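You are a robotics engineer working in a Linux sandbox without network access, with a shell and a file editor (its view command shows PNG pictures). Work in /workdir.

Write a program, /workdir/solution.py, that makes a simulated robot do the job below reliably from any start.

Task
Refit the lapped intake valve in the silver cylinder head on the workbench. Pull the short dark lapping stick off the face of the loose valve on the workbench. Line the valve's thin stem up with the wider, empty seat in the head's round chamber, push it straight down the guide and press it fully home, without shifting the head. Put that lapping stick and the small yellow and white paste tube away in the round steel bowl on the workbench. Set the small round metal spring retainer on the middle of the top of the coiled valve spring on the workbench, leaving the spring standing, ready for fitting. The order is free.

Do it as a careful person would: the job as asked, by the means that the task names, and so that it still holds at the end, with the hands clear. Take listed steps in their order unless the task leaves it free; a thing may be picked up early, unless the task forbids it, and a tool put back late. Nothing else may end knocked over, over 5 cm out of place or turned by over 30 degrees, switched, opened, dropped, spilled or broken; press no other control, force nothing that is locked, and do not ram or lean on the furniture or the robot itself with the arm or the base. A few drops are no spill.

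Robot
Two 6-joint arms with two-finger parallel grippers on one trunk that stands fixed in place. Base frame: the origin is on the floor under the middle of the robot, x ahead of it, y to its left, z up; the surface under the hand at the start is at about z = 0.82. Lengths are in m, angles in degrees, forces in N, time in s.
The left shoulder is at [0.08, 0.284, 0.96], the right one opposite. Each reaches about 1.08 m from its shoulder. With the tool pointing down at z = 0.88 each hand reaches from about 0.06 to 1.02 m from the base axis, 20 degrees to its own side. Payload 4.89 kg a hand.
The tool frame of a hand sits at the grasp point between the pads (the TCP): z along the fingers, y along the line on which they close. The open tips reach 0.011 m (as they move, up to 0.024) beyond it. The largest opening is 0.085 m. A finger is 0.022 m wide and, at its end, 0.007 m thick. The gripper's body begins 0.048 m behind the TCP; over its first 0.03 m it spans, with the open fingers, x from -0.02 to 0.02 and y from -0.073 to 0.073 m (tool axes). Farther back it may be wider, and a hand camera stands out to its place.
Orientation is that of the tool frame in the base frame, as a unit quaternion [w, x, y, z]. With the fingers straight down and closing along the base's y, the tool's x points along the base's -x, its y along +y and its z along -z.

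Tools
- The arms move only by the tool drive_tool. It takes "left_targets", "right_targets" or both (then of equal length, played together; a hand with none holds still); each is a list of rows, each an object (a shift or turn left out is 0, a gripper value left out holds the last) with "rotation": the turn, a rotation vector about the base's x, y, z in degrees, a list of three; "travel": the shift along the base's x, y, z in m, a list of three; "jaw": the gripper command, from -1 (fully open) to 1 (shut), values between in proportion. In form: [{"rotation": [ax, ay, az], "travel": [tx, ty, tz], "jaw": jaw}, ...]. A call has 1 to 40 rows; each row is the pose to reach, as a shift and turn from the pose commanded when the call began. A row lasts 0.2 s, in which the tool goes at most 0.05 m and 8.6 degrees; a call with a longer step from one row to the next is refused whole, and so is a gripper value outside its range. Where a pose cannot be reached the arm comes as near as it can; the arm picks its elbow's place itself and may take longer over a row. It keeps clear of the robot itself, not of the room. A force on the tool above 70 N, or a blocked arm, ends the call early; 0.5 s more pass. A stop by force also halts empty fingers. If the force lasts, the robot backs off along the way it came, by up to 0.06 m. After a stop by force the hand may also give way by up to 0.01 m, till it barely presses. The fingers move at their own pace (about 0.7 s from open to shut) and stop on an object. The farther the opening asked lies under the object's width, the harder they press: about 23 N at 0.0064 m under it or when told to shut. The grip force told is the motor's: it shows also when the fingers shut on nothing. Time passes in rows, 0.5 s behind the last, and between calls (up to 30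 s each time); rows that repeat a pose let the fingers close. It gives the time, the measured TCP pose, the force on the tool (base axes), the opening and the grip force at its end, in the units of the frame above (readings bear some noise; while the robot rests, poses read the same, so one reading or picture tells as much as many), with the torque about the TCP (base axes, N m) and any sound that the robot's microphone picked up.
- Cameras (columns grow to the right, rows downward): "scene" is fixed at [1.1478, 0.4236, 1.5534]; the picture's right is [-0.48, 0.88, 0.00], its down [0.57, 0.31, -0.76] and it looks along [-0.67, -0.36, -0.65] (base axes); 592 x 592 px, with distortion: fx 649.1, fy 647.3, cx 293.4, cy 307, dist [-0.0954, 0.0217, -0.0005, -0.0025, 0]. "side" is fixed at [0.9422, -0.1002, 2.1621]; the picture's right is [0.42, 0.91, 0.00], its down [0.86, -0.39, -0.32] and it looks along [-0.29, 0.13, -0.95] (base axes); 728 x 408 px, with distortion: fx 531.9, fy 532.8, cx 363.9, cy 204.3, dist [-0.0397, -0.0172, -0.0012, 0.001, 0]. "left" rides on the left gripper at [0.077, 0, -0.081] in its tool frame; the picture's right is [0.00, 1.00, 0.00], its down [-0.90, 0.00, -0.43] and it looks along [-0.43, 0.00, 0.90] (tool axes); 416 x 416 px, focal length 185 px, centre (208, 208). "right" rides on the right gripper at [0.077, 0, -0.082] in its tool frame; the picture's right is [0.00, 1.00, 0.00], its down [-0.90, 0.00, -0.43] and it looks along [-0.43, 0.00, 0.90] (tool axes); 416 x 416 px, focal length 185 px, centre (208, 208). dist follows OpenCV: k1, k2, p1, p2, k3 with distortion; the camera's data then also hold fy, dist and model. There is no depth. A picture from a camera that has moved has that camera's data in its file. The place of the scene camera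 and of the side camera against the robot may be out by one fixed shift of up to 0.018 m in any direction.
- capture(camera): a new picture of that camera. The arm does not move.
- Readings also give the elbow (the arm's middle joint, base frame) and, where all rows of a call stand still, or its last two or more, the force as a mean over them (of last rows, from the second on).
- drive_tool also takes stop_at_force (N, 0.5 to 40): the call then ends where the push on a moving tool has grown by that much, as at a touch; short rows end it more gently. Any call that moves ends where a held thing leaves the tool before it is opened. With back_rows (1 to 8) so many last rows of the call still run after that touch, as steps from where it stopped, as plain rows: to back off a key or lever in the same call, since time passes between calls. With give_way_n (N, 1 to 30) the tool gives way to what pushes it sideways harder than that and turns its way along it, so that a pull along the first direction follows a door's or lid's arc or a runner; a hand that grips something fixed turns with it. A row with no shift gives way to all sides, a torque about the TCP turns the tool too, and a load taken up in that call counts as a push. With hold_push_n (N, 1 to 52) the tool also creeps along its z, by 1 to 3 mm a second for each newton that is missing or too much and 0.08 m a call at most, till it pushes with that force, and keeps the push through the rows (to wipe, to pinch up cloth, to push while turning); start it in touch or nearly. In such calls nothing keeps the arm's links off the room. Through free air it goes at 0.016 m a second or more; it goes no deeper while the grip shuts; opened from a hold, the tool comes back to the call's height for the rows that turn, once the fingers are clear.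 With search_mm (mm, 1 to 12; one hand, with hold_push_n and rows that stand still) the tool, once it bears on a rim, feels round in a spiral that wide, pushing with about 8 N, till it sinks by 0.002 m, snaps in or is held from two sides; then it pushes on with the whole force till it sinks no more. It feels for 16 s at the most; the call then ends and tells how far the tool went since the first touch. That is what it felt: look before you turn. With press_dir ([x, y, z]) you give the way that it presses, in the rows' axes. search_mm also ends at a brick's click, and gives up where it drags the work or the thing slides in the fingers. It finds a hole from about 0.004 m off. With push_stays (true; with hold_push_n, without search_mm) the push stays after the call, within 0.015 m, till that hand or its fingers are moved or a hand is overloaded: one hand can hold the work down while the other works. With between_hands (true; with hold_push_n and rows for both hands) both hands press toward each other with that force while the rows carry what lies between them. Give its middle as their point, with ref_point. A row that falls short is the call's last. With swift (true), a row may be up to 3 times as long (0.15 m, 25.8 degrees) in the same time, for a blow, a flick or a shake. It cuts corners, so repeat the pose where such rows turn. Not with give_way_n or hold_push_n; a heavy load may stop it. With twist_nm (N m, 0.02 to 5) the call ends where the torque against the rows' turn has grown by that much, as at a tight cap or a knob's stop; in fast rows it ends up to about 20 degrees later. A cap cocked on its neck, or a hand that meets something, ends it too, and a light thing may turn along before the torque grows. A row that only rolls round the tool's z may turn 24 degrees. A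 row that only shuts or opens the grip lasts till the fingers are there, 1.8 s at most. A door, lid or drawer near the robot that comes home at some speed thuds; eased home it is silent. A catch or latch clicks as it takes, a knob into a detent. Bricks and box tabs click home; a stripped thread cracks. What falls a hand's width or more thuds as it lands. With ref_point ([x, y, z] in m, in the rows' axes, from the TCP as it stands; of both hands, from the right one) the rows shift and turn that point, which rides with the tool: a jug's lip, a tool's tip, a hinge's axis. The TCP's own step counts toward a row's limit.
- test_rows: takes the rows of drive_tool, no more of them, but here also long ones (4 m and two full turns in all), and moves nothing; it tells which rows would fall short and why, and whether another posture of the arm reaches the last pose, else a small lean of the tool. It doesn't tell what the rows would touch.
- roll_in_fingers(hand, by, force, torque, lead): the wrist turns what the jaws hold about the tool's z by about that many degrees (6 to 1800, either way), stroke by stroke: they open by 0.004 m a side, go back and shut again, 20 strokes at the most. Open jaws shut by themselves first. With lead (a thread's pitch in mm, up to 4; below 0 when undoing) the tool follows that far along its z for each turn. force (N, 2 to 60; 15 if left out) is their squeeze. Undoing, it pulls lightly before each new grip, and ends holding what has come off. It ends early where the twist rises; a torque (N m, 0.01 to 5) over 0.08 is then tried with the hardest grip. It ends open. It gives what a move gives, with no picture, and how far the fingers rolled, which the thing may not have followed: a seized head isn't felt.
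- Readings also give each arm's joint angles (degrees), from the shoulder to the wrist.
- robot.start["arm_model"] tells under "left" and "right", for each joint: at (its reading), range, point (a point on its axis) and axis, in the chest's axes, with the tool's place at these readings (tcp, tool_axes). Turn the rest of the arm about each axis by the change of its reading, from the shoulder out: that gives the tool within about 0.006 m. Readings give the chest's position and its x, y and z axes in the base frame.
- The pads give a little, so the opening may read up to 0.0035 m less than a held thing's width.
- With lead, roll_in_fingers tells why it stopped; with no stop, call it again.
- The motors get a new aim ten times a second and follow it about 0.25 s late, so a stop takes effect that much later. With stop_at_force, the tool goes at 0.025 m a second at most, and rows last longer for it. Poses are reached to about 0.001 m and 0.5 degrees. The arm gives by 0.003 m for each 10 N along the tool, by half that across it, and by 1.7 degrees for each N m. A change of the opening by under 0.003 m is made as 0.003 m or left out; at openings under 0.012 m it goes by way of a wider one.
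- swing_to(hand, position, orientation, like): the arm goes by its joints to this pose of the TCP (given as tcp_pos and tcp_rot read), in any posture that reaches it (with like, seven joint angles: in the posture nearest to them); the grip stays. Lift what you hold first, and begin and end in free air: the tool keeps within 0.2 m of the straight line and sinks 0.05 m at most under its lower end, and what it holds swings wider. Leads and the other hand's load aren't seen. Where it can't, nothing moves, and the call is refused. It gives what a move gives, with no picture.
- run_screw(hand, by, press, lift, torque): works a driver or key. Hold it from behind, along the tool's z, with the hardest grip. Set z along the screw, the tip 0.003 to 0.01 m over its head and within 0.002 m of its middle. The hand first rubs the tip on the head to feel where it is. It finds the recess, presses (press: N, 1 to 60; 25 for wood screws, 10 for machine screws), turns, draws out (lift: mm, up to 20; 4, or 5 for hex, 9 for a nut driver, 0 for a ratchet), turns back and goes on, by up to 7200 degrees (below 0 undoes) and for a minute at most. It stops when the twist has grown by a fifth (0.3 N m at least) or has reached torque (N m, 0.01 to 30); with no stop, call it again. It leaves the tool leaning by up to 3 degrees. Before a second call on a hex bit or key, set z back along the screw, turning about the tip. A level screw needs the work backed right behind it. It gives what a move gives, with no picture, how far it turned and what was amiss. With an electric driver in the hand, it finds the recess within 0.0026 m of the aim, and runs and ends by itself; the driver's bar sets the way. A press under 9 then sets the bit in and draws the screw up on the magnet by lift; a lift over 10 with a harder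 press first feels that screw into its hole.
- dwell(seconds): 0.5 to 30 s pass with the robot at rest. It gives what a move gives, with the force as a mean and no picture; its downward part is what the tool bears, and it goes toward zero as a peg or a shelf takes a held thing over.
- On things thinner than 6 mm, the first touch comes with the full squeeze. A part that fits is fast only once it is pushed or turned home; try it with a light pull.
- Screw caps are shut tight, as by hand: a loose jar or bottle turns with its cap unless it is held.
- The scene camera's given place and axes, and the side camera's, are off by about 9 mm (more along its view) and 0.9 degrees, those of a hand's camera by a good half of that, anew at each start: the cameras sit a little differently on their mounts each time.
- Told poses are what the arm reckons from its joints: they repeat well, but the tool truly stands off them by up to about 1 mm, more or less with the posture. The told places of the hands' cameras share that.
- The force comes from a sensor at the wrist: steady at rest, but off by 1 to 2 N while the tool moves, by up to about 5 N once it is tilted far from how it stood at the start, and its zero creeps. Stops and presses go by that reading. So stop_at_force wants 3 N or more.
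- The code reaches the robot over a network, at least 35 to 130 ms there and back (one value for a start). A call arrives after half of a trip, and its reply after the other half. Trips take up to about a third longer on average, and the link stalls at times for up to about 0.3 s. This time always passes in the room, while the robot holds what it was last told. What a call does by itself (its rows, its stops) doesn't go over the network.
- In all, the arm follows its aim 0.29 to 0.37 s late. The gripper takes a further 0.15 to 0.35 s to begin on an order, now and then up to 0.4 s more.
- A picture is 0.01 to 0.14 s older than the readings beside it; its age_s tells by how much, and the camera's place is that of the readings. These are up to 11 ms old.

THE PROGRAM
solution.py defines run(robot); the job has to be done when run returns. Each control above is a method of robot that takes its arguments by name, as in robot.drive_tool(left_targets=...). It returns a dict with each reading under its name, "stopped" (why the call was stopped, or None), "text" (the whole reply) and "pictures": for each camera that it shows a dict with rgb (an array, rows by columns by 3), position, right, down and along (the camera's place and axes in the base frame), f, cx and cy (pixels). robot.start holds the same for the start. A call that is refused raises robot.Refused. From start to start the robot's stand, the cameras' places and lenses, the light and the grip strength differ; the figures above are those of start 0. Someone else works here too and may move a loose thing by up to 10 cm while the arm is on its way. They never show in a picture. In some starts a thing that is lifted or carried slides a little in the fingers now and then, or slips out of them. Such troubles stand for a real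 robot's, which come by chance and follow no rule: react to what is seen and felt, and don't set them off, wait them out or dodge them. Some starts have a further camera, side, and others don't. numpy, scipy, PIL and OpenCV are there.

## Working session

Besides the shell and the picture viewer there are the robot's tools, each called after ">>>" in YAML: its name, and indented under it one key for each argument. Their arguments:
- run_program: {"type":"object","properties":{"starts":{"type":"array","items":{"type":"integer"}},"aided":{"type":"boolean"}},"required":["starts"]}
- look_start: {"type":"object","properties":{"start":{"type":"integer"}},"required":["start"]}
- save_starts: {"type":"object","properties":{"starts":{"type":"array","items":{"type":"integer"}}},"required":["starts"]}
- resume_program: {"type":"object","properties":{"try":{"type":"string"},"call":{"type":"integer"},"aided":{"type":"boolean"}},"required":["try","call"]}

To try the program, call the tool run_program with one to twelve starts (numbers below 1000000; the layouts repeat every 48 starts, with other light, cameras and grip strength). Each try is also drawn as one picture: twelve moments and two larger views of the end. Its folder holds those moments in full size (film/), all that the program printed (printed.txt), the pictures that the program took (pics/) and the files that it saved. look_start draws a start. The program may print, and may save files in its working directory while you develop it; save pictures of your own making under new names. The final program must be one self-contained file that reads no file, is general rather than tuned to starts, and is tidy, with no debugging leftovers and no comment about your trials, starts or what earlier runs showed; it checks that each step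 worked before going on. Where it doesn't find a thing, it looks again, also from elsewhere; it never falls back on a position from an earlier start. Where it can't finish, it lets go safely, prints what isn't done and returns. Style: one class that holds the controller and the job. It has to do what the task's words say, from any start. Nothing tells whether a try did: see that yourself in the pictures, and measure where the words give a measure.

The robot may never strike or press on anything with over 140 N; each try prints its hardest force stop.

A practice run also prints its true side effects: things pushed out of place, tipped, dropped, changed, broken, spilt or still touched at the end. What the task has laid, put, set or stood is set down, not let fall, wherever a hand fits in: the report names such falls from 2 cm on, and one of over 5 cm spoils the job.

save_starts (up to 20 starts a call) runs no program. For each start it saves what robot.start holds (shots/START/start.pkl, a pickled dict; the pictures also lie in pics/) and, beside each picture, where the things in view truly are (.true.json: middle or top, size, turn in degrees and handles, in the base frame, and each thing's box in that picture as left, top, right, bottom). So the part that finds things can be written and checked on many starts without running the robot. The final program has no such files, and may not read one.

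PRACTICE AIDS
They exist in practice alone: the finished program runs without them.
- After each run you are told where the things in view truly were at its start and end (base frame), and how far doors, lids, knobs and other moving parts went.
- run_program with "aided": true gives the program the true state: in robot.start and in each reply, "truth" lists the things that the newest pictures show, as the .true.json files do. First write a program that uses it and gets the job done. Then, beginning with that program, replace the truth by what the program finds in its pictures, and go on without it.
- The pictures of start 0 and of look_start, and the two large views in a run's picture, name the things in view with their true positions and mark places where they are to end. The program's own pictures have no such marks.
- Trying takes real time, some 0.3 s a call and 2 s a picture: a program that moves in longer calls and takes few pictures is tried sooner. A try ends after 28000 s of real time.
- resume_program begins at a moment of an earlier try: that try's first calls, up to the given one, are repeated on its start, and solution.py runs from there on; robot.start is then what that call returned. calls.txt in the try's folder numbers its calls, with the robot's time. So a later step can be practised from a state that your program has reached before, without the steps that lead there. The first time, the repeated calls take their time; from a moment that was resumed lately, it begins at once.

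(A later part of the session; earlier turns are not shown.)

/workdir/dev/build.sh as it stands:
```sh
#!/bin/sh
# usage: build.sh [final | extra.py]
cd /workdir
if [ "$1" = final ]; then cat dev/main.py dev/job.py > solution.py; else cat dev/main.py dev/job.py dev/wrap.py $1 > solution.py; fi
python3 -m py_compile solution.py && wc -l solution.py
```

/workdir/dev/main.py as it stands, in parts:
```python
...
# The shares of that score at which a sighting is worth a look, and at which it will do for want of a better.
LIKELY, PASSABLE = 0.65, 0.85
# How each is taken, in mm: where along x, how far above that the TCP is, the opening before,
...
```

>>> run_program:
  starts: [0,1,2,3,4,5]
  aided: true

```text
start 0: the program ran to its end; ended at 579 s after 266 calls; force stops 0; side effects: none; picture: runs/029_start0/film.png
truly, at the start (base frame, m): intake valve middle [0.585, 0.1, 0.835], turned -136.0 degrees; intake valve guide top [0.624, -0.058, 0.834], turned 15.0 degrees; lapping stick middle [0.648, 0.076, 0.829], turned -136.0 degrees; steel wash bowl middle [0.83, 0.06, 0.85], turned -90.0 degrees; valve paste tube middle [0.529, -0.22, 0.829], turned 10.0 degrees; spring retainer middle [0.43, 0.24, 0.823], turned -90.0 degrees; valve spring middle [0.55, 0.28, 0.838], turned -90.0 degrees; exhaust valve middle [0.63, -0.083, 0.867], turned 15.0 degrees; cylinder head middle [0.615, -0.069, 0.865], turned 15.0 degrees; tube cap middle [0.499, -0.22, 0.83], turned 10.0 degrees; wire brush middle [0.658, -0.309, 0.828], turned -110.0 degrees; cotton rag middle [0.578, 0.476, 0.821], its own corners [[0.47, 0.583, 0.822], [0.471, 0.367, 0.822], [0.689, 0.368, 0.821], [0.685, 0.588, 0.822]], 98% lying open; steel valve tray middle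 [0.75, 0.26, 0.842], turned -84.0 degrees
truly, at the end (base frame, m): intake valve middle [0.624, -0.058, 0.867], turned -147.0 degrees; intake valve guide top [0.624, -0.058, 0.834], turned 15.0 degrees; lapping stick middle [0.843, 0.039, 0.831], turned 123.0 degrees; steel wash bowl middle [0.831, 0.057, 0.85], turned -89.0 degrees; valve paste tube middle [0.529, -0.22, 0.829], turned 10.0 degrees; spring retainer middle [0.43, 0.24, 0.823], turned -90.0 degrees; valve spring middle [0.55, 0.28, 0.838], turned -90.0 degrees; bottle cap middle [0.35, -0.7, 1.019], turned -90.0 degrees; labelled petrol bottle middle [0.35, -0.7, 0.921], turned -90.0 degrees; paint brush middle [0.55, -0.58, 0.827], turned -70.0 degrees; cotton rag middle [0.578, 0.476, 0.821], its own corners [[0.47, 0.583, 0.822], [0.471, 0.367, 0.822], [0.689, 0.368, 0.821], [0.685, 0.588, 0.822]], 98% lying open; tube cap middle [0.499, -0.22, 0.83], turned 10.0 degrees; contact cleaner can middle [0.62, -0.8, 1.403], turned -160.0 degrees; wire brush middle [0.658, -0.309, 0.828], turned -110.0 degrees
truly, parts that move: left workbench drawer slides from 0 (shut) to 320 (open) mm: 0 at the start, 0 to 0 on the way, 0 at the end
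scenario valve_stand
t=317 Trouble: injected drop of the valve.
t=409 Trouble: injected drop of the valve.
t=579 All is done.

start 1: the program ran to its end; ended at 872 s after 453 calls; force stops 0; side effects: none; picture: runs/029_start1/film.png
truly, at the start (base frame, m): intake valve middle [0.585, 0.0, 0.835], turned -136.0 degrees; intake valve guide top [0.624, -0.158, 0.834], turned 15.0 degrees; lapping stick middle [0.648, -0.024, 0.829], turned -136.0 degrees; steel wash bowl middle [0.83, -0.04, 0.85], turned -90.0 degrees; valve paste tube middle [0.529, -0.32, 0.829], turned 10.0 degrees; spring retainer middle [0.43, 0.14, 0.823], turned -90.0 degrees; valve spring middle [0.55, 0.18, 0.838], turned -90.0 degrees; exhaust valve middle [0.63, -0.183, 0.867], turned 15.0 degrees; cylinder head middle [0.615, -0.169, 0.865], turned 15.0 degrees; steel valve tray middle [0.75, 0.16, 0.842], turned -84.0 degrees; tube cap middle [0.499, -0.32, 0.83], turned 10.0 degrees; cotton rag middle [0.578, 0.376, 0.821], its own corners [[0.47, 0.483, 0.822], [0.471, 0.267, 0.822], [0.689, 0.268, 0.821], [0.685, 0.488, 0.822]], 98% lying open; wire brush middle [0.658, -0.409, 0.828], turned -110.0 degrees
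truly, at the end (base frame, m): intake valve middle [0.624, -0.158, 0.867], turned -56.0 degrees; intake valve guide top [0.624, -0.158, 0.834], turned 15.0 degrees; lapping stick middle [0.837, -0.059, 0.832], turned -63.0 degrees; steel wash bowl middle [0.831, -0.041, 0.85], turned -90.0 degrees; valve paste tube middle [0.529, -0.32, 0.829], turned 10.0 degrees; spring retainer middle [0.43, 0.14, 0.823], turned -90.0 degrees; valve spring middle [0.55, 0.18, 0.838], turned -90.0 degrees; tube cap middle [0.499, -0.32, 0.83], turned 10.0 degrees; labelled petrol bottle middle [0.35, -0.8, 0.921], turned -90.0 degrees; cotton rag middle [0.578, 0.376, 0.821], its own corners [[0.47, 0.483, 0.822], [0.471, 0.267, 0.822], [0.689, 0.268, 0.821], [0.685, 0.488, 0.822]], 98% lying open; paint brush middle [0.55, -0.68, 0.827], turned -70.0 degrees; wire brush middle [0.658, -0.409, 0.828], turned -110.0 degrees
truly, parts that move: left workbench drawer slides from 0 (shut) to 320 (open) mm: 0 at the start, 0 to 0 on the way, 0 at the end; right workbench drawer slides from 0 (shut) to 320 (open) mm: 0 at the start, 0 to 0 on the way, 0 at the end
scenario valve_stand
t=299 Trouble: the valve slipped out of the left hand.
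t=425 Trouble: the valve slipped out of the left hand.
t=522 Trouble: the valve slipped out of the right hand.
t=684 Trouble: the valve slipped out of the right hand.
t=720 Trouble: the valve slipped out of the right hand.
t=872 All is done.

start 2: the program ran to its end; ended at 580 s after 270 calls; force stops 0; side effects: none; picture: runs/029_start2/film.png
truly, at the start (base frame, m): intake valve middle [0.585, 0.05, 0.835], turned -136.0 degrees; intake valve guide top [0.624, -0.108, 0.834], turned 15.0 degrees; lapping stick middle [0.648, 0.026, 0.829], turned -136.0 degrees; steel wash bowl middle [0.83, 0.01, 0.85], turned -90.0 degrees; valve paste tube middle [0.529, -0.27, 0.829], turned 10.0 degrees; spring retainer middle [0.43, 0.19, 0.823], turned -90.0 degrees; valve spring middle [0.55, 0.23, 0.838], turned -90.0 degrees; exhaust valve middle [0.63, -0.133, 0.867], turned 15.0 degrees; cylinder head middle [0.615, -0.119, 0.865], turned 15.0 degrees; tube cap middle [0.499, -0.27, 0.83], turned 10.0 degrees; steel valve tray middle [0.75, 0.21, 0.842], turned -84.0 degrees; cotton rag middle [0.578, 0.426, 0.821], its own corners [[0.47, 0.532, 0.822], [0.471, 0.317, 0.822], [0.689, 0.318, 0.821], [0.685, 0.538, 0.822]], 98% lying open; wire brush middle [0.658, -0.359, 0.828], turned -110.0 degrees
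truly, at the end (base frame, m): intake valve middle [0.624, -0.108, 0.867], turned 36.0 degrees; intake valve guide top [0.624, -0.108, 0.834], turned 15.0 degrees; lapping stick middle [0.842, -0.01, 0.832], turned 120.0 degrees; steel wash bowl middle [0.83, 0.009, 0.85], turned -90.0 degrees; valve paste tube middle [0.529, -0.27, 0.829], turned 10.0 degrees; spring retainer middle [0.43, 0.19, 0.823], turned -90.0 degrees; valve spring middle [0.55, 0.23, 0.838], turned -90.0 degrees; bottle cap middle [0.35, -0.75, 1.019], turned -90.0 degrees; labelled petrol bottle middle [0.35, -0.75, 0.921], turned -90.0 degrees; cotton rag middle [0.578, 0.426, 0.821], its own corners [[0.47, 0.532, 0.822], [0.471, 0.317, 0.822], [0.689, 0.318, 0.821], [0.685, 0.538, 0.822]], 98% lying open; paint brush middle [0.55, -0.63, 0.827], turned -70.0 degrees; tube cap middle [0.499, -0.27, 0.83], turned 10.0 degrees; wire brush middle [0.658, -0.359, 0.828], turned -110.0 degrees
truly, parts that move: left workbench drawer slides from 0 (shut) to 320 (open) mm: 0 at the start, 0 to 0 on the way, 0 at the end
scenario valve_stand
t=314 Trouble: injected drop of the valve.
t=407 Trouble: injected drop of the valve.
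t=580 All is done.

start 3: the program ran to its end; ended at 710 s after 337 calls; force stops 0; side effects: none; picture: runs/029_start3/film.png
truly, at the start (base frame, m): intake valve middle [0.585, 0.1, 0.835], turned -136.0 degrees; intake valve guide top [0.624, -0.058, 0.834], turned 15.0 degrees; lapping stick middle [0.648, 0.076, 0.829], turned -136.0 degrees; steel wash bowl middle [0.83, 0.06, 0.85], turned -90.0 degrees; valve paste tube middle [0.529, -0.22, 0.829], turned 10.0 degrees; spring retainer middle [0.43, 0.24, 0.823], turned -90.0 degrees; valve spring middle [0.55, 0.28, 0.838], turned -90.0 degrees; exhaust valve middle [0.63, -0.083, 0.867], turned 15.0 degrees; cylinder head middle [0.615, -0.069, 0.865], turned 15.0 degrees; tube cap middle [0.499, -0.22, 0.83], turned 10.0 degrees; cotton rag middle [0.578, 0.476, 0.821], its own corners [[0.47, 0.583, 0.822], [0.471, 0.367, 0.822], [0.689, 0.368, 0.821], [0.685, 0.588, 0.822]], 98% lying open; steel valve tray middle [0.75, 0.26, 0.842], turned -84.0 degrees
truly, at the end (base frame, m): intake valve middle [0.624, -0.058, 0.867], turned 79.0 degrees; intake valve guide top [0.624, -0.058, 0.834], turned 15.0 degrees; lapping stick middle [0.842, 0.041, 0.832], turned 123.0 degrees; steel wash bowl middle [0.83, 0.059, 0.85], turned -90.0 degrees; valve paste tube middle [0.529, -0.22, 0.829], turned 10.0 degrees; spring retainer middle [0.43, 0.24, 0.823], turned -90.0 degrees; valve spring middle [0.553, 0.3, 0.838], turned -91.0 degrees; bottle cap middle [0.35, -0.7, 1.019], turned -90.0 degrees; labelled petrol bottle middle [0.35, -0.7, 0.921], turned -90.0 degrees; paint brush middle [0.55, -0.58, 0.827], turned -70.0 degrees; cotton rag middle [0.578, 0.476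, 0.821], its own corners [[0.47, 0.583, 0.822], [0.471, 0.367, 0.822], [0.689, 0.368, 0.821], [0.685, 0.588, 0.822]], 98% lying open; tube cap middle [0.499, -0.22, 0.83], turned 10.0 degrees; wire brush middle [0.658, -0.309, 0.828], turned -110.0 degrees
truly, parts that move: left workbench drawer slides from 0 (shut) to 320 (open) mm: 0 at the start, 0 to 0 on the way, 0 at the end
scenario valve_stand
t=311 Trouble: injected drop of the valve.
t=400 Trouble: injected drop of the valve.
t=535 Trouble: the valve slipped out of the right hand.
t=574 Trouble: the valve slipped out of the left hand.
t=710 All is done.

start 4: the program ran to its end; ended at 842 s after 411 calls; force stops 0; side effects: none; picture: runs/029_start4/film.png
truly, at the start (base frame, m): intake valve middle [0.585, 0.0, 0.835], turned -136.0 degrees; lapping stick middle [0.648, -0.024, 0.829], turned -136.0 degrees; steel wash bowl middle [0.83, -0.04, 0.85], turned -90.0 degrees; valve paste tube middle [0.529, -0.32, 0.829], turned 10.0 degrees; spring retainer middle [0.43, 0.14, 0.823], turned -90.0 degrees; valve spring middle [0.55, 0.18, 0.838], turned -90.0 degrees; exhaust valve middle [0.63, -0.183, 0.867], turned 15.0 degrees; cylinder head middle [0.615, -0.169, 0.865], turned 15.0 degrees; tube cap middle [0.499, -0.32, 0.83], turned 10.0 degrees; wire brush middle [0.658, -0.409, 0.828], turned -110.0 degrees; steel valve tray middle [0.75, 0.16, 0.842], turned -84.0 degrees; cotton rag middle [0.578, 0.376, 0.821], its own corners [[0.47, 0.482, 0.822], [0.471, 0.267, 0.822], [0.689, 0.268, 0.821], [0.685, 0.488, 0.822]], 98% lying open
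truly, at the end (base frame, m): intake valve middle [0.624, -0.158, 0.867], turned -101.0 degrees; intake valve guide top [0.624, -0.158, 0.834], turned 15.0 degrees; lapping stick middle [0.838, -0.061, 0.832], turned -65.0 degrees; steel wash bowl middle [0.831, -0.041, 0.85], turned -90.0 degrees; valve paste tube middle [0.529, -0.32, 0.829], turned 10.0 degrees; spring retainer middle [0.43, 0.14, 0.823], turned -90.0 degrees; valve spring middle [0.55, 0.18, 0.838], turned -90.0 degrees; bottle cap middle [0.35, -0.8, 1.019], turned -90.0 degrees; tube cap middle [0.499, -0.32, 0.83], turned 10.0 degrees; labelled petrol bottle middle [0.35, -0.8, 0.921], turned -90.0 degrees; cotton rag middle [0.578, 0.376, 0.821], its own corners [[0.47, 0.482, 0.822], [0.471, 0.267, 0.822], [0.689, 0.268, 0.821], [0.685, 0.488, 0.822]], 98% lying open; paint brush middle [0.55, -0.68, 0.827], turned -70.0 degrees; wire brush middle [0.658, -0.409, 0.828], turned -110.0 degrees
truly, parts that move: right workbench drawer slides from 0 (shut) to 320 (open) mm: 0 at the start, 0 to 0 on the way, 0 at the end; left workbench drawer slides from 0 (shut) to 320 (open) mm: 0 at the start, 0 to 0 on the way, 0 at the end
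scenario valve_stand
t=244 Trouble: the valve and stick slipped out of the left hand.
t=351 Trouble: injected drop of the valve.
t=397 Trouble: the valve slipped out of the left hand.
t=453 Trouble: injected drop of the valve.
t=497 Trouble: the valve slipped out of the left hand.
t=599 Trouble: the valve slipped out of the right hand.
t=842 All is done.

start 5: the program ran to its end; ended at 481 s after 217 calls; force stops 0; side effects: none; picture: runs/029_start5/film.png
truly, at the start (base frame, m): intake valve middle [0.585, 0.05, 0.835], turned -136.0 degrees; intake valve guide top [0.624, -0.108, 0.834], turned 15.0 degrees; lapping stick middle [0.648, 0.026, 0.829], turned -136.0 degrees; steel wash bowl middle [0.83, 0.01, 0.85], turned -90.0 degrees; valve paste tube middle [0.529, -0.27, 0.829], turned 10.0 degrees; spring retainer middle [0.43, 0.19, 0.823], turned -90.0 degrees; valve spring middle [0.55, 0.23, 0.838], turned -90.0 degrees; exhaust valve middle [0.63, -0.133, 0.867], turned 15.0 degrees; cylinder head middle [0.615, -0.119, 0.865], turned 15.0 degrees; tube cap middle [0.499, -0.27, 0.83], turned 10.0 degrees; cotton rag middle [0.578, 0.426, 0.821], its own corners [[0.47, 0.532, 0.822], [0.471, 0.317, 0.822], [0.689, 0.318, 0.821], [0.685, 0.538, 0.822]], 98% lying open; steel valve tray middle [0.75, 0.21, 0.842], turned -84.0 degrees; wire brush middle [0.658, -0.359, 0.828], turned -110.0 degrees
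truly, at the end (base frame, m): intake valve middle [0.624, -0.108, 0.867], turned -33.0 degrees; intake valve guide top [0.624, -0.108, 0.834], turned 15.0 degrees; lapping stick middle [0.842, -0.01, 0.831], turned 120.0 degrees; steel wash bowl middle [0.83, 0.01, 0.85], turned -90.0 degrees; valve paste tube middle [0.529, -0.27, 0.829], turned 10.0 degrees; spring retainer middle [0.43, 0.19, 0.823], turned -90.0 degrees; valve spring middle [0.55, 0.23, 0.838], turned -90.0 degrees; bottle cap middle [0.35, -0.75, 1.019], turned -90.0 degrees; labelled petrol bottle middle [0.35, -0.75, 0.921], turned -90.0 degrees; cotton rag middle [0.578, 0.426, 0.821], its own corners [[0.47, 0.532, 0.822], [0.471, 0.317, 0.822], [0.689, 0.318, 0.821], [0.685, 0.538, 0.822]], 98% lying open; paint brush middle [0.55, -0.63, 0.827], turned -70.0 degrees; tube cap middle [0.499, -0.27, 0.83], turned 10.0 degrees; wire brush middle [0.658, -0.359, 0.828], turned -110.0 degrees
truly, parts that move: right workbench drawer slides from 0 (shut) to 320 (open) mm: 0 at the start, 0 to 0 on the way, 0 at the end; left workbench drawer slides from 0 (shut) to 320 (open) mm: 0 at the start, 0 to 0 on the way, 0 at the end
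scenario valve_stand
t=248 Trouble: the valve and stick slipped out of the left hand.
t=344 Trouble: the valve slipped out of the left hand.
t=481 All is done.
```

```bash
cd /workdir; for s in 0 2 3 4; do echo == $s; grep -A62 INJECT runs/029_start$s/log.txt | grep -E "INJECT|spot valve|found valve|lay_aside|MOVED|fit <gen|PRINT" | cut -c1-150 | head -16; done; echo; awk '/t=599/{f=1} f' runs/029_start4/log.txt | grep -vE "^   #.*(look_down|park)|pic " | cut -c1-150 | head -70
```

```text
== 0
INJECT [504.   89.2 823.7] yaw 60
PRINT Trouble: injected drop of the valve.
      MOVED intake valve [0.548, 0.166, 0.853] -> [0.503, 0.089, 0.854] 71.0 180
      spot valve 30 0.55 [502.8  88.4 821. ] yaw 62 | 0.35 [511.2 112.1 832.1] yaw 92
      spot valve 31 0.79 [502.7  88.2 821. ] yaw -173 | 0.79 [502.7  88.2 821. ] yaw 173
   found valve [502.7  88.2 821. ] yaw -173
      fit <genexpr> 0.74 d [-1.6  0.2 -0. ] rot [-0.  -0.   0.3]
lay_aside left
   #155 t=360 L [492.2  88.3 906.1] yaw 0 lean 46 e [-0.1  0.   0.5] F [-0.2, 2.2, -1.4] w 4.9  travel<lay_aside
   #156 t=365 L [447.9  89.1 905.4] yaw -150 lean 54 e [ 0.4 -0.7 -0.2] F [0.4, 1.8, -1.2] w 4.9  travel<lay_aside
   #157 t=367 L [447.3  90.2 863. ] yaw -150 lean 54 e [-0.2  0.4  0.4] F [-0.2, 2.2, -1.1] w 4.9  travel<lay_aside
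   #158 t=370 L [447.4  90.1 843.3] yaw -150 lean 54 e [-0.1  0.3 40.7] F [0.6, 1.4, -0.1] w 4.9 TOUCH lay_aside<g
   #160 t=372 L [419.   74.3 867. ] yaw -150 lean 54 e [-0.4  0.2 -0.1] F [0.6, 2.4, -1.2] w 12.7  back_off<lay_aside
      MOVED intake valve [0.503, 0.089, 0.854] -> [0.47, 0.105, 0.827] -59.0 82
      spot valve 33 0.74 [497.6 120.3 832.2] yaw -150 | 0.52 [436.1  84.8 832. ] yaw 30
   found valve [497.6 120.3 832.2] yaw -150
== 2
INJECT [512.6  -5.7 824.4] yaw -120
PRINT Trouble: injected drop of the valve.
      MOVED intake valve [0.467, 0.106, 0.853] -> [0.512, -0.006, 0.854] -109.0 180
      spot valve 31 0.57 [512.2  -6.4 821. ] yaw -37 | 0.50 [607.3 -72.8 821. ] yaw 63
      spot valve 32 0.74 [511.9  -6.2 821. ] yaw -49 | 0.39 [508.9  60.5 832.3] yaw -90
   found valve [511.9  -6.2 821. ] yaw -49
      fit <genexpr> 0.71 d [-2.6  0.3 -0. ] rot [-0.   0.   1.1]
lay_aside left
   #153 t=356 L [503.6  -7.7 906.1] yaw -0 lean 44 e [0.2 0.  0.4] F [-2.6, -0.2, -1.5] w 4.8  travel<lay_aside
   #154 t=361 L [446.8  29.8 905.6] yaw -150 lean 54 e [-0.8 -0.1 -0.1] F [-1.8, -1.0, -2.2] w 4.8  travel<lay_aside
   #155 t=364 L [447.8  30.2 862.4] yaw -150 lean 54 e [0.2 0.3 0. ] F [-1.8, -0.3, -2.1] w 4.8  travel<lay_aside
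   #156 t=366 L [448.   30.5 842.4] yaw -150 lean 54 e [ 0.4  0.6 40. ] F [-1.4, -0.9, -1.3] w 4.8 TOUCH lay_aside<g
   #158 t=369 L [419.6  14.3 865.7] yaw -150 lean 54 e [-0.1 -0.3 -0.3] F [-1.7, -0.3, -2.3] w 12.9  back_off<lay_aside
      MOVED intake valve [0.512, -0.006, 0.854] -> [0.46, 0.038, 0.828] 122.0 81
      spot valve 34 0.71 [488.7  53.2 832.2] yaw -152 | 0.52 [490.3  53.5 821. ] yaw -144
      spot valve 35 0.74 [488.8  53.5 832.1] yaw -152 | 0.49 [434.   23.6 831.9] yaw 29
== 3
INJECT [425.9  90.7 824.9] yaw 89
PRINT Trouble: injected drop of the valve.
      MOVED intake valve [0.548, 0.166, 0.853] -> [0.426, 0.089, 0.854] 102.0 180
      spot valve 30 0.35 [426.6  89.2 821. ] yaw -29 | 0.35 [508.2  37.5 832.5] yaw 89
      spot valve 31 0.59 [426.   89.3 821. ] yaw -164 | 0.50 [628.  -15.1 821. ] yaw 119
      spot valve 32 0.84 [425.6  89.1 821. ] yaw 153 | 0.30 [357.7 130.7 832.1] yaw -93
   found valve [425.6  89.1 821. ] yaw 153
      fit <genexpr> 0.76 d [-1.5  0.  -0. ] rot [ 0.   0.  -0.2]
lay_aside left
   #157 t=356 L [415.   89.4 905.3] yaw 0 lean 45 e [ 0.1  0.2 -0.1] F [1.3, 0.3, 0.7] w 4.7  travel<lay_aside
   #158 t=361 L [367.9  49.4 905.5] yaw -150 lean 54 e [ 0.3 -0.5  0.1] F [1.4, 0.8, 1.1] w 4.7  travel<lay_aside
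   #159 t=364 L [367.5  50.5 863.2] yaw -150 lean 54 e [-0.1  0.6  0.3] F [0.8, 1.2, 0.5] w 4.7  travel<lay_aside
   #160 t=366 L [367.8  50.1 843.1] yaw -150 lean 54 e [ 0.2  0.2 40.2] F [1.1, 0.7, 1.6] w 4.7 TOUCH lay_aside<g
   #162 t=369 L [339.4  34.3 866.9] yaw -150 lean 55 e [-0.1  0.3  0.4] F [1.1, 2.2, 0.4] w 12.7  back_off<lay_aside
      MOVED intake valve [0.426, 0.089, 0.854] -> [0.382, 0.058, 0.828] -62.0 81
      spot valve 34 0.74 [410.5  74.3 832.2] yaw -150 | 0.49 [354.8  42.6 832. ] yaw 30
== 4
INJECT [508.   17.2 823.6] yaw 63
PRINT Trouble: injected drop of the valve.
      MOVED intake valve [0.487, 0.066, 0.853] -> [0.508, 0.017, 0.854] 46.0 180
      spot valve 33 0.68 [507.5  16.8 821. ] yaw -11 | 0.37 [509.5  22.3 832.3] yaw -90
      spot valve 34 0.90 [507.4  16.8 821. ] yaw 6 | 0.40 [508.5  21.6 832.4] yaw -90
   found valve [507.4  16.8 821. ] yaw 6
      fit <genexpr> 0.74 d [-2.   0.2  0. ] rot [ 0.  -0.  -0.4]
lay_aside left
   #171 t=394 L [498.1  17.3 906.1] yaw 0 lean 44 e [-0.6  0.5  0.1] F [-0.2, -1.4, -0.6] w 4.8  travel<lay_aside
PRINT Trouble: the valve slipped out of the left hand.
      MOVED intake valve [0.508, 0.017, 0.854] -> [0.49, 0.108, 0.828] 18.0 81
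INJECT [454.3  36.  823.2] yaw 88
PRINT Trouble: injected drop of the valve.
      MOVED intake valve [0.49, 0.108, 0.828] -> [0.454, 0.036, 0.854] -31.0 180
      spot valve 41 0.66 [454.   36.5 821. ] yaw -32 | 0.38 [507.6  30.2 832.3] yaw -89
      spot valve 42 0.96 [454.   36.3 821. ] yaw 29 | 0.36 [505.2  29.9 832.2] yaw -88
```

```bash
cd /workdir; n=$(grep -n "slipped out of the right" runs/029_start4/log.txt | tail -1 | cut -d: -f1); tail -n +$((n-4)) runs/029_start4/log.txt | grep -vE "^   #.*(look_down|park)|pic " | cut -c1-150 | head -60
```

```text
   face [ 1.1 -0.2 17.9] tip [ 0.1  0.8 85.9]
insert
      TEXT ['stopped in row 9 (right hand): the held thing left the tool; the commanded pose is now the measured one']
PRINT Trouble: the valve slipped out of the right hand.
clear_hands
fit_valve valve
seated
find head right
      MOVED intake valve [0.448, 0.062, 0.854] -> [0.535, 0.19, 0.828] 146.0 81
      spot head 54 1.11 [ 623.2 -158.2  910. ] yaw 15 | 0.38 [ 637.1 -166.3  910. ] yaw -73
   found head [ 623.2 -158.2  910. ] yaw 15
      fit seated 0.16 d [-4.1 -2.7  0. ] rot [ 0.  0. -0.]
   -> False
hand_over
pick_up valve left
fallen_on_head valve
   -> False
find valve left
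      spot valve 55 0.41 [432.  131.9 821. ] yaw -80 | 0.39 [504.1  31.6 832.1] yaw -87
      spot valve 56 0.41 [439.2 141.7 821. ] yaw -124 | 0.29 [503.2  71.9 832.4] yaw -87
      spot valve 57 0.28 [503.6  71.6 832.2] yaw -87 | 0.27 [494.5 106.9 831.8] yaw 75
      spot valve 58 0.51 [ 604.3 -117.7  832. ] yaw -156 | 0.48 [505.3  29.9 832.3] yaw -88
      spot valve 59 0.49 [ 612.1 -118.   832.1] yaw -160 | 0.47 [ 642.6 -156.   821. ] yaw -91
      fit <genexpr> 0.50 d [ 0.2  2.  -3.3] rot [1.3 0.6 0.1]
      spot valve 60 0.49 [ 611.9 -117.5  832.1] yaw -160 | 0.47 [ 642.2 -155.4  821. ] yaw -73
      fit <genexpr> 0.51 d [ 0.  -1.6  2.6] rot [-0.2 -1.5 -0.4]
      spot valve 61 0.34 [508.2 -61.4 833. ] yaw 90 | 0.33 [508.2  28.4 832.5] yaw -90
      spot valve 62 0.35 [509.   28.8 832.4] yaw -90 | 0.32 [509.2 -59.2 832.8] yaw 91
      spot valve 64 0.33 [509.   29.1 832. ] yaw -90 | 0.32 [508.6  24.  821. ] yaw -59
      spot valve 65 0.38 [352.8   8.7 821. ] yaw -89 | 0.33 [353.2  29.9 832.7] yaw -90
      spot valve 66 0.52 [663.4   9.6 832.1] yaw 84 | 0.41 [549.5 195.  821. ] yaw -80
      spot valve 67 0.45 [716.5   1.5 821. ] yaw 142 | 0.36 [669.8  68.  831.9] yaw -90
      spot valve 68 0.36 [716.7   1.2 821. ] yaw -167 | 0.36 [667.2 -33.7 831.5] yaw 92
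      spot valve 69 0.78 [516.5 163.2 832.2] yaw 56 | 0.45 [557.  221.9 832. ] yaw -125
      spot valve 70 0.78 [516.3 163.2 832.3] yaw 56 | 0.53 [514.  160.4 821. ] yaw 44
   found valve [516.3 163.2 832.3] yaw 56
fetch_out left valve
   #338 t=711 L [510.2 154.7 913.1] yaw -124 lean 15 e [-0.2  0.   0.3] F [-0.6, -0.1, 0.5] w 38.7  travel<fetch_out
   #339 t=713 L [510.5 154.9 885.4] yaw -124 lean 15 e [0.1 0.2 0.2] F [-0.1, -1.1, 0.5] w 38.7  travel<fetch_out
   #340 t=716 L [516.4 162.8 846.9] yaw -124 lean 15 e [ 0.1 -0.4  0.3] F [0.1, -0.1, 0.4] w 38.7  fetch_out<g
   #341 t=717 L [516.4 162.7 846.9] yaw -124 lean 15 e [ 0.  -0.1  0. ] F [0.2, -0.1, 0.4] w 38.7  back_off<fetch_out
   #342 jaws left 0.0 -> 25.0 F [0.1, -0.3, 0.8]
   #343 t=722 L [480.7 145.4 850.8] yaw -124 lean 15 e [ 0.2  0.2 -0.1] F [-0.7, 0.0, -0.3] w 25.0  fetch_out<g
lay_aside left
   #344 t=723 L [480.7 145.6 880.3] yaw -124 lean 15 e [ 0.   0.2 -0.4] F [-0.2, 0.0, -0.3] w 25.0  travel<lay_aside
   #345 t=728 L [480.1  60.4 880.6] yaw -0 lean 15 e [-0.2  0.3 -0.1] F [-0.7, -0.2, -0.3] w 25.0  travel<lay_aside
   #346 t=728 L [480.3  60.4 877.6] yaw 0 lean 15 e [-0.   0.3  0.7] F [-0.4, 0.3, -0.2] w 25.0  travel<lay_aside
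      TEXT ['stopped in row 13 (left hand): the force on the tool changed by as much as was asked; the commanded pose now l']
   #347 t=732 L [480.7  59.9 846.7] yaw 0 lean 15 e [ 0.4 -0.2 29.8] F [-0.4, -0.7, 1.4] w 25.0 TOUCH lay_aside<g
   #348 jaws left 33.0 -> 33.3 F [-0.7, -0.5, 0.7]
   #349 t=734 L [490.5  60.  885.5] yaw 0 lean 15 e [-0.3 -0.   0.1] F [-0.5, -0.2, -0.1] w 33.3  back_off<lay_aside
fallen_on_head valve
   -> False
find valve left
      MOVED intake valve [0.535, 0.19, 0.828] -> [0.448, 0.061, 0.827] -90.0 82
      spot valve 71 0.82 [479.9  62.3 832.3] yaw -179 | 0.52 [416.4  60.9 831.9] yaw 1
   found valve [479.9  62.3 832.3] yaw -179
take left valve
   #353 t=739 L [442.9  62.5 886.3] yaw 2 lean 9 e [-0.   0.9 -0.4] F [0.1, -0.3, -0.9] w 22.4  travel<take
      fit <genexpr> 0.82 d [-1.2  0.1  0. ] rot [ 0.  -0.  -0.2]
```

```bash
cd /workdir; sed -i 's/^LIKELY, PASSABLE = 0.65, 0.85/LIKELY, PASSABLE = 0.65, 0.9/' dev/main.py; dev/build.sh
```

```text
1442 solution.py
```

>>> run_program:
  starts: [57627,67216,42,14422,4807,28835,43246,26]

```text
start 57627: the program ran to its end; ended at 750 s after 371 calls; force stops 0; side effects: none; picture: runs/030_start57627/film.png
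truly, at the start (base frame, m): intake valve middle [0.585, 0.1, 0.835], turned -136.0 degrees; intake valve guide top [0.624, -0.058, 0.834], turned 15.0 degrees; lapping stick middle [0.648, 0.076, 0.829], turned -136.0 degrees; steel wash bowl middle [0.83, 0.06, 0.85], turned -90.0 degrees; valve paste tube middle [0.529, -0.22, 0.829], turned 10.0 degrees; spring retainer middle [0.43, 0.24, 0.823], turned -90.0 degrees; valve spring middle [0.55, 0.28, 0.838], turned -90.0 degrees; exhaust valve middle [0.63, -0.083, 0.867], turned 15.0 degrees; cylinder head middle [0.615, -0.069, 0.865], turned 15.0 degrees; tube cap middle [0.499, -0.22, 0.83], turned 10.0 degrees; cotton rag middle [0.578, 0.476, 0.821], its own corners [[0.47, 0.583, 0.822], [0.471, 0.367, 0.822], [0.689, 0.368, 0.821], [0.685, 0.588, 0.822]], 98% lying open; steel valve tray middle [0.75, 0.26, 0.842], turned -84.0 degrees; wire brush middle [0.658, -0.309, 0.828], turned -110.0 degrees; torch middle [0.88, 0.47, 0.842], turned -75.0 degrees
truly, at the end (base frame, m): intake valve middle [0.624, -0.058, 0.867], turned -9.0 degrees; intake valve guide top [0.624, -0.058, 0.834], turned 15.0 degrees; lapping stick middle [0.844, 0.04, 0.831], turned 122.0 degrees; steel wash bowl middle [0.831, 0.057, 0.85], turned -90.0 degrees; valve paste tube middle [0.828, 0.072, 0.828], turned -173.0 degrees; spring retainer middle [0.55, 0.28, 0.859], turned -90.0 degrees; valve spring middle [0.55, 0.28, 0.838], turned -90.0 degrees; bottle cap middle [0.35, -0.7, 1.019], turned -90.0 degrees; labelled petrol bottle middle [0.35, -0.7, 0.921], turned -90.0 degrees; paint brush middle [0.55, -0.58, 0.827], turned -70.0 degrees; cotton rag middle [0.578, 0.476, 0.821], its own corners [[0.47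, 0.583, 0.822], [0.471, 0.367, 0.822], [0.689, 0.368, 0.821], [0.685, 0.588, 0.822]], 98% lying open; wire brush middle [0.659, -0.308, 0.828], turned -112.0 degrees
truly, parts that move: left workbench drawer slides from 0 (shut) to 320 (open) mm: 0 at the start, 0 to 0 on the way, 0 at the end
t=229 Trouble: the tube slipped out of the right hand.
t=269 Trouble: the tube slipped out of the right hand.
t=341 Trouble: the right hand fell short of its goal.
t=342 Trouble: the right hand fell short of its goal.
t=365 Trouble: the tube slipped out of the right hand.
t=386 Trouble: the tube slipped out of the right hand.
t=420 Trouble: the right hand cannot get at the tube.
t=750 All is done.

start 67216: the program ran to its end; ended at 514 s after 245 calls; force stops 0; side effects: none; picture: runs/030_start67216/film.png
truly, at the start (base frame, m): intake valve middle [0.585, 0.0, 0.835], turned -136.0 degrees; intake valve guide top [0.624, -0.158, 0.834], turned 15.0 degrees; lapping stick middle [0.648, -0.024, 0.829], turned -136.0 degrees; steel wash bowl middle [0.83, -0.04, 0.85], turned -90.0 degrees; valve paste tube middle [0.529, -0.32, 0.829], turned 10.0 degrees; spring retainer middle [0.43, 0.14, 0.823], turned -90.0 degrees; valve spring middle [0.55, 0.18, 0.838], turned -90.0 degrees; exhaust valve middle [0.63, -0.183, 0.867], turned 15.0 degrees; cylinder head middle [0.615, -0.169, 0.865], turned 15.0 degrees; tube cap middle [0.499, -0.32, 0.83], turned 10.0 degrees; cotton rag middle [0.578, 0.376, 0.821], its own corners [[0.47, 0.482, 0.822], [0.471, 0.267, 0.822], [0.689, 0.268, 0.821], [0.685, 0.488, 0.822]], 98% lying open; steel valve tray middle [0.75, 0.16, 0.842], turned -84.0 degrees; wire brush middle [0.658, -0.409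, 0.828], turned -110.0 degrees
truly, at the end (base frame, m): intake valve middle [0.624, -0.158, 0.867], turned -16.0 degrees; intake valve guide top [0.624, -0.158, 0.834], turned 15.0 degrees; lapping stick middle [0.84, -0.061, 0.832], turned -63.0 degrees; steel wash bowl middle [0.831, -0.041, 0.85], turned -90.0 degrees; valve paste tube middle [0.828, -0.029, 0.833], turned 38.0 degrees; spring retainer middle [0.501, 0.111, 0.859], turned -90.0 degrees; valve spring middle [0.5, 0.111, 0.838], turned -89.0 degrees; bottle cap middle [0.35, -0.8, 1.019], turned -90.0 degrees; labelled petrol bottle middle [0.35, -0.8, 0.921], turned -90.0 degrees; cotton rag middle [0.578, 0.376, 0.821], its own corners [[0.47, 0.482, 0.822], [0.471, 0.267, 0.822], [0.689, 0.268, 0.821], [0.685, 0.488, 0.822]], 98% lying open; paint brush middle [0.55, -0.68, 0.827], turned -70.0 degrees; wire brush middle [0.658, -0.409, 0.828], turned -110.0 degrees
truly, parts that move: left workbench drawer slides from 0 (shut) to 320 (open) mm: 0 at the start, 0 to 0 on the way, 0 at the end
t=514 All is done.

start 42: the program ran to its end; ended at 506 s after 250 calls; force stops 0; side effects: none; picture: runs/030_start42/film.png
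truly, at the start (base frame, m): intake valve middle [0.585, 0.05, 0.835], turned -136.0 degrees; intake valve guide top [0.624, -0.108, 0.834], turned 15.0 degrees; lapping stick middle [0.648, 0.026, 0.829], turned -136.0 degrees; steel wash bowl middle [0.83, 0.01, 0.85], turned -90.0 degrees; valve paste tube middle [0.529, -0.27, 0.829], turned 10.0 degrees; spring retainer middle [0.43, 0.19, 0.823], turned -90.0 degrees; valve spring middle [0.55, 0.23, 0.838], turned -90.0 degrees; exhaust valve middle [0.63, -0.133, 0.867], turned 15.0 degrees; cylinder head middle [0.615, -0.119, 0.865], turned 15.0 degrees; tube cap middle [0.499, -0.27, 0.83], turned 10.0 degrees; cotton rag middle [0.578, 0.426, 0.821], its own corners [[0.47, 0.533, 0.822], [0.471, 0.317, 0.822], [0.689, 0.318, 0.821], [0.685, 0.538, 0.822]], 98% lying open; steel valve tray middle [0.75, 0.21, 0.842], turned -84.0 degrees; wire brush middle [0.658, -0.359, 0.828], turned -110.0 degrees
truly, at the end (base frame, m): intake valve middle [0.624, -0.108, 0.867], turned -11.0 degrees; lapping stick middle [0.843, -0.011, 0.831], turned 119.0 degrees; steel wash bowl middle [0.831, 0.008, 0.85], turned -90.0 degrees; valve paste tube middle [0.822, 0.02, 0.833], turned -142.0 degrees; spring retainer middle [0.55, 0.23, 0.859], turned -90.0 degrees; valve spring middle [0.55, 0.23, 0.838], turned -90.0 degrees; bottle cap middle [0.35, -0.75, 1.019], turned -90.0 degrees; labelled petrol bottle middle [0.35, -0.75, 0.921], turned -90.0 degrees; cotton rag middle [0.578, 0.426, 0.821], its own corners [[0.47, 0.533, 0.822], [0.471, 0.317, 0.822], [0.689, 0.318, 0.821], [0.685, 0.538, 0.822]], 98% lying open; paint brush middle [0.55, -0.63, 0.827], turned -70.0 degrees; wire brush middle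 [0.658, -0.359, 0.828], turned -110.0 degrees
truly, parts that move: left workbench drawer slides from 0 (shut) to 320 (open) mm: 0 at the start, 0 to 0 on the way, 0 at the end
t=224 Trouble: the tube slipped out of the right hand.
t=506 All is done.

start 14422: the program ran to its end; ended at 520 s after 261 calls; force stops 0; side effects: none; picture: runs/030_start14422/film.png
truly, at the start (base frame, m): intake valve middle [0.585, 0.0, 0.835], turned -136.0 degrees; intake valve guide top [0.624, -0.158, 0.834], turned 15.0 degrees; lapping stick middle [0.648, -0.024, 0.829], turned -136.0 degrees; steel wash bowl middle [0.83, -0.04, 0.85], turned -90.0 degrees; valve paste tube middle [0.529, -0.32, 0.829], turned 10.0 degrees; spring retainer middle [0.43, 0.14, 0.823], turned -90.0 degrees; valve spring middle [0.55, 0.18, 0.838], turned -90.0 degrees; exhaust valve middle [0.63, -0.183, 0.867], turned 15.0 degrees; cylinder head middle [0.615, -0.169, 0.865], turned 15.0 degrees; tube cap middle [0.499, -0.32, 0.83], turned 10.0 degrees; wire brush middle [0.658, -0.409, 0.828], turned -110.0 degrees; steel valve tray middle [0.75, 0.16, 0.842], turned -84.0 degrees; cotton rag middle [0.578, 0.376, 0.821], its own corners [[0.47, 0.482, 0.822], [0.471, 0.267, 0.822], [0.689, 0.268, 0.821], [0.685, 0.488, 0.822]], 98% lying open
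truly, at the end (base frame, m): intake valve middle [0.624, -0.158, 0.867], turned -11.0 degrees; intake valve guide top [0.624, -0.158, 0.834], turned 15.0 degrees; lapping stick middle [0.838, -0.058, 0.832], turned -63.0 degrees; steel wash bowl middle [0.831, -0.041, 0.85], turned -91.0 degrees; valve paste tube middle [0.826, -0.027, 0.833], turned 38.0 degrees; spring retainer middle [0.55, 0.18, 0.859], turned 121.0 degrees; valve spring middle [0.55, 0.18, 0.838], turned -90.0 degrees; labelled petrol bottle middle [0.35, -0.8, 0.921], turned -90.0 degrees; cotton rag middle [0.578, 0.376, 0.821], its own corners [[0.47, 0.482, 0.822], [0.471, 0.267, 0.822], [0.689, 0.268, 0.821], [0.685, 0.488, 0.822]], 98% lying open; paint brush middle [0.55, -0.68, 0.827], turned -70.0 degrees; wire brush middle [0.658, -0.409, 0.828], turned -110.0 degrees
truly, parts that move: left workbench drawer slides from 0 (shut) to 320 (open) mm: 0 at the start, 0 to 0 on the way, 0 at the end
t=454 Trouble: the retainer slipped out of the left hand.
t=520 All is done.

start 4807: the program ran to its end; ended at 498 s after 244 calls; force stops 0; side effects: none; picture: runs/030_start4807/film.png
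truly, at the start (base frame, m): intake valve middle [0.585, 0.0, 0.835], turned -136.0 degrees; intake valve guide top [0.624, -0.158, 0.834], turned 15.0 degrees; lapping stick middle [0.648, -0.024, 0.829], turned -136.0 degrees; steel wash bowl middle [0.83, -0.04, 0.85], turned -90.0 degrees; valve paste tube middle [0.529, -0.32, 0.829], turned 10.0 degrees; spring retainer middle [0.43, 0.14, 0.823], turned -90.0 degrees; valve spring middle [0.55, 0.18, 0.838], turned -90.0 degrees; exhaust valve middle [0.63, -0.183, 0.867], turned 15.0 degrees; cylinder head middle [0.615, -0.169, 0.865], turned 15.0 degrees; steel valve tray middle [0.75, 0.16, 0.842], turned -84.0 degrees; cotton rag middle [0.578, 0.376, 0.821], its own corners [[0.47, 0.482, 0.822], [0.471, 0.267, 0.822], [0.689, 0.268, 0.821], [0.685, 0.488, 0.822]], 98% lying open; tube cap middle [0.499, -0.32, 0.83], turned 10.0 degrees; wire brush middle [0.658, -0.409, 0.828], turned -110.0 degrees; torch middle [0.88, 0.37, 0.842], turned -75.0 degrees; oil can middle [0.87, -0.45, 0.913], turned 70.0 degrees
truly, at the end (base frame, m): intake valve middle [0.624, -0.158, 0.867], turned -17.0 degrees; lapping stick middle [0.837, -0.058, 0.832], turned -62.0 degrees; steel wash bowl middle [0.831, -0.041, 0.85], turned -90.0 degrees; valve paste tube middle [0.83, -0.027, 0.833], turned 35.0 degrees; spring retainer middle [0.55, 0.179, 0.859], turned -90.0 degrees; valve spring middle [0.55, 0.18, 0.838], turned -90.0 degrees; bottle cap middle [0.35, -0.8, 1.019], turned -90.0 degrees; labelled petrol bottle middle [0.35, -0.8, 0.921], turned -90.0 degrees; cotton rag middle [0.578, 0.376, 0.821], its own corners [[0.47, 0.482, 0.822], [0.471, 0.267, 0.822], [0.689, 0.268, 0.821], [0.685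, 0.488, 0.822]], 98% lying open; paint brush middle [0.55, -0.68, 0.827], turned -70.0 degrees; wire brush middle [0.658, -0.409, 0.828], turned -110.0 degrees
truly, parts that move: right workbench drawer slides from 0 (shut) to 320 (open) mm: 0 at the start, 0 to 0 on the way, 0 at the end; left workbench drawer slides from 0 (shut) to 320 (open) mm: 0 at the start, 0 to 0 on the way, 0 at the end
t=498 All is done.

start 28835: the program ran to its end; ended at 557 s after 274 calls; force stops 0; side effects: none; picture: runs/030_start28835/film.png
truly, at the start (base frame, m): intake valve middle [0.585, 0.05, 0.835], turned -136.0 degrees; intake valve guide top [0.624, -0.108, 0.834], turned 15.0 degrees; lapping stick middle [0.648, 0.026, 0.829], turned -136.0 degrees; steel wash bowl middle [0.83, 0.01, 0.85], turned -90.0 degrees; valve paste tube middle [0.529, -0.27, 0.829], turned 10.0 degrees; spring retainer middle [0.43, 0.19, 0.823], turned -90.0 degrees; valve spring middle [0.55, 0.23, 0.838], turned -90.0 degrees; exhaust valve middle [0.63, -0.133, 0.867], turned 15.0 degrees; cylinder head middle [0.615, -0.119, 0.865], turned 15.0 degrees; tube cap middle [0.499, -0.27, 0.83], turned 10.0 degrees; wire brush middle [0.658, -0.359, 0.828], turned -110.0 degrees; cotton rag middle [0.578, 0.426, 0.821], its own corners [[0.47, 0.532, 0.822], [0.471, 0.317, 0.822], [0.689, 0.318, 0.821], [0.685, 0.538, 0.822]], 98% lying open; steel valve tray middle [0.75, 0.21, 0.842], turned -84.0 degrees
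truly, at the end (base frame, m): intake valve middle [0.624, -0.108, 0.867], turned -10.0 degrees; intake valve guide top [0.624, -0.108, 0.834], turned 15.0 degrees; lapping stick middle [0.841, -0.007, 0.831], turned 120.0 degrees; steel wash bowl middle [0.831, 0.008, 0.85], turned -90.0 degrees; valve paste tube middle [0.826, 0.021, 0.827], turned -149.0 degrees; spring retainer middle [0.55, 0.23, 0.859], turned -90.0 degrees; valve spring middle [0.55, 0.23, 0.838], turned -90.0 degrees; bottle cap middle [0.35, -0.75, 1.019], turned -90.0 degrees; labelled petrol bottle middle [0.35, -0.75, 0.921], turned -90.0 degrees; cotton rag middle [0.578, 0.426, 0.821], its own corners [[0.47, 0.532, 0.822], [0.471, 0.317, 0.822], [0.689, 0.318, 0.821], [0.685, 0.538, 0.822]], 98% lying open; paint brush middle [0.55, -0.63, 0.827], turned -70.0 degrees; wire brush middle [0.659, -0.36, 0.828], turned -115.0 degrees
truly, parts that move: right workbench drawer slides from 0 (shut) to 320 (open) mm: 0 at the start, 0 to 0 on the way, 0 at the end; left workbench drawer slides from 0 (shut) to 320 (open) mm: 0 at the start, 0 to 0 on the way, 0 at the end
t=228 Trouble: the tube slipped out of the right hand.
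t=556 All is done.

start 43246: the program ran to its end; ended at 695 s after 335 calls; force stops 0; side effects: none; picture: runs/030_start43246/film.png
truly, at the start (base frame, m): intake valve middle [0.585, 0.05, 0.835], turned -136.0 degrees; lapping stick middle [0.648, 0.026, 0.829], turned -136.0 degrees; steel wash bowl middle [0.83, 0.01, 0.85], turned -90.0 degrees; valve paste tube middle [0.529, -0.27, 0.829], turned 10.0 degrees; spring retainer middle [0.43, 0.19, 0.823], turned -90.0 degrees; valve spring middle [0.55, 0.23, 0.838], turned -90.0 degrees; exhaust valve middle [0.63, -0.133, 0.867], turned 15.0 degrees; cylinder head middle [0.615, -0.119, 0.865], turned 15.0 degrees; tube cap middle [0.499, -0.27, 0.83], turned 10.0 degrees; wire brush middle [0.658, -0.359, 0.828], turned -110.0 degrees; steel valve tray middle [0.75, 0.21, 0.842], turned -84.0 degrees; cotton rag middle [0.578, 0.426, 0.821], its own corners [[0.47, 0.532, 0.822], [0.471, 0.317, 0.822], [0.689, 0.318, 0.821], [0.685, 0.538, 0.822]], 98% lying open
truly, at the end (base frame, m): intake valve middle [0.624, -0.108, 0.867], turned -50.0 degrees; lapping stick middle [0.84, -0.007, 0.832], turned 120.0 degrees; steel wash bowl middle [0.83, 0.009, 0.85], turned -90.0 degrees; valve paste tube middle [0.827, 0.021, 0.833], turned 41.0 degrees; spring retainer middle [0.55, 0.231, 0.859], turned -89.0 degrees; valve spring middle [0.55, 0.23, 0.838], turned -90.0 degrees; bottle cap middle [0.35, -0.75, 1.019], turned -90.0 degrees; labelled petrol bottle middle [0.35, -0.75, 0.921], turned -90.0 degrees; cotton rag middle [0.578, 0.426, 0.821], its own corners [[0.47, 0.532, 0.822], [0.471, 0.317, 0.822], [0.689, 0.318, 0.821], [0.685, 0.538, 0.822]],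 98% lying open; paint brush middle [0.55, -0.63, 0.827], turned -70.0 degrees; wire brush middle [0.658, -0.359, 0.828], turned -110.0 degrees
truly, parts that move: right workbench drawer slides from 0 (shut) to 320 (open) mm: 0 at the start, 0 to 0 on the way, 0 at the end; left workbench drawer slides from 0 (shut) to 320 (open) mm: 0 at the start, 0 to 0 on the way, 0 at the end
t=404 Trouble: the valve slipped out of the right hand.
t=460 Trouble: the valve slipped out of the left hand.
t=634 Trouble: the retainer slipped out of the left hand.
t=695 All is done.

start 26: the program ran to its end; ended at 473 s after 233 calls; force stops 0; side effects: none; picture: runs/030_start26/film.png
truly, at the start (base frame, m): intake valve middle [0.585, 0.05, 0.835], turned -136.0 degrees; intake valve guide top [0.624, -0.108, 0.834], turned 15.0 degrees; lapping stick middle [0.648, 0.026, 0.829], turned -136.0 degrees; steel wash bowl middle [0.83, 0.01, 0.85], turned -90.0 degrees; valve paste tube middle [0.529, -0.27, 0.829], turned 10.0 degrees; spring retainer middle [0.43, 0.19, 0.823], turned -90.0 degrees; valve spring middle [0.55, 0.23, 0.838], turned -90.0 degrees; exhaust valve middle [0.63, -0.133, 0.867], turned 15.0 degrees; cylinder head middle [0.615, -0.119, 0.865], turned 15.0 degrees; tube cap middle [0.499, -0.27, 0.83], turned 10.0 degrees; cotton rag middle [0.578, 0.426, 0.821], its own corners [[0.47, 0.532, 0.822], [0.471, 0.317, 0.822], [0.689, 0.318, 0.821], [0.685, 0.538, 0.822]], 98% lying open; wire brush middle [0.658, -0.359, 0.828], turned -110.0 degrees; steel valve tray middle [0.75, 0.21, 0.842], turned -84.0 degrees
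truly, at the end (base frame, m): intake valve middle [0.624, -0.108, 0.867], turned -12.0 degrees; intake valve guide top [0.624, -0.108, 0.834], turned 15.0 degrees; lapping stick middle [0.841, -0.008, 0.832], turned 120.0 degrees; steel wash bowl middle [0.83, 0.008, 0.85], turned -90.0 degrees; valve paste tube middle [0.826, 0.021, 0.833], turned 77.0 degrees; spring retainer middle [0.55, 0.23, 0.859], turned -90.0 degrees; valve spring middle [0.55, 0.23, 0.838], turned -90.0 degrees; bottle cap middle [0.35, -0.75, 1.019], turned -90.0 degrees; labelled petrol bottle middle [0.35, -0.75, 0.921], turned -90.0 degrees; cotton rag middle [0.578, 0.426, 0.821], its own corners [[0.47, 0.532, 0.822], [0.471, 0.317, 0.822], [0.689, 0.318, 0.821], [0.685, 0.538, 0.822]], 98% lying open; paint brush middle [0.55, -0.63, 0.827], turned -70.0 degrees; wire brush middle [0.658, -0.359, 0.828], turned -110.0 degrees
truly, parts that move: left workbench drawer slides from 0 (shut) to 320 (open) mm: 0 at the start, 0 to 0 on the way, 0 at the end
t=473 All is done.
```

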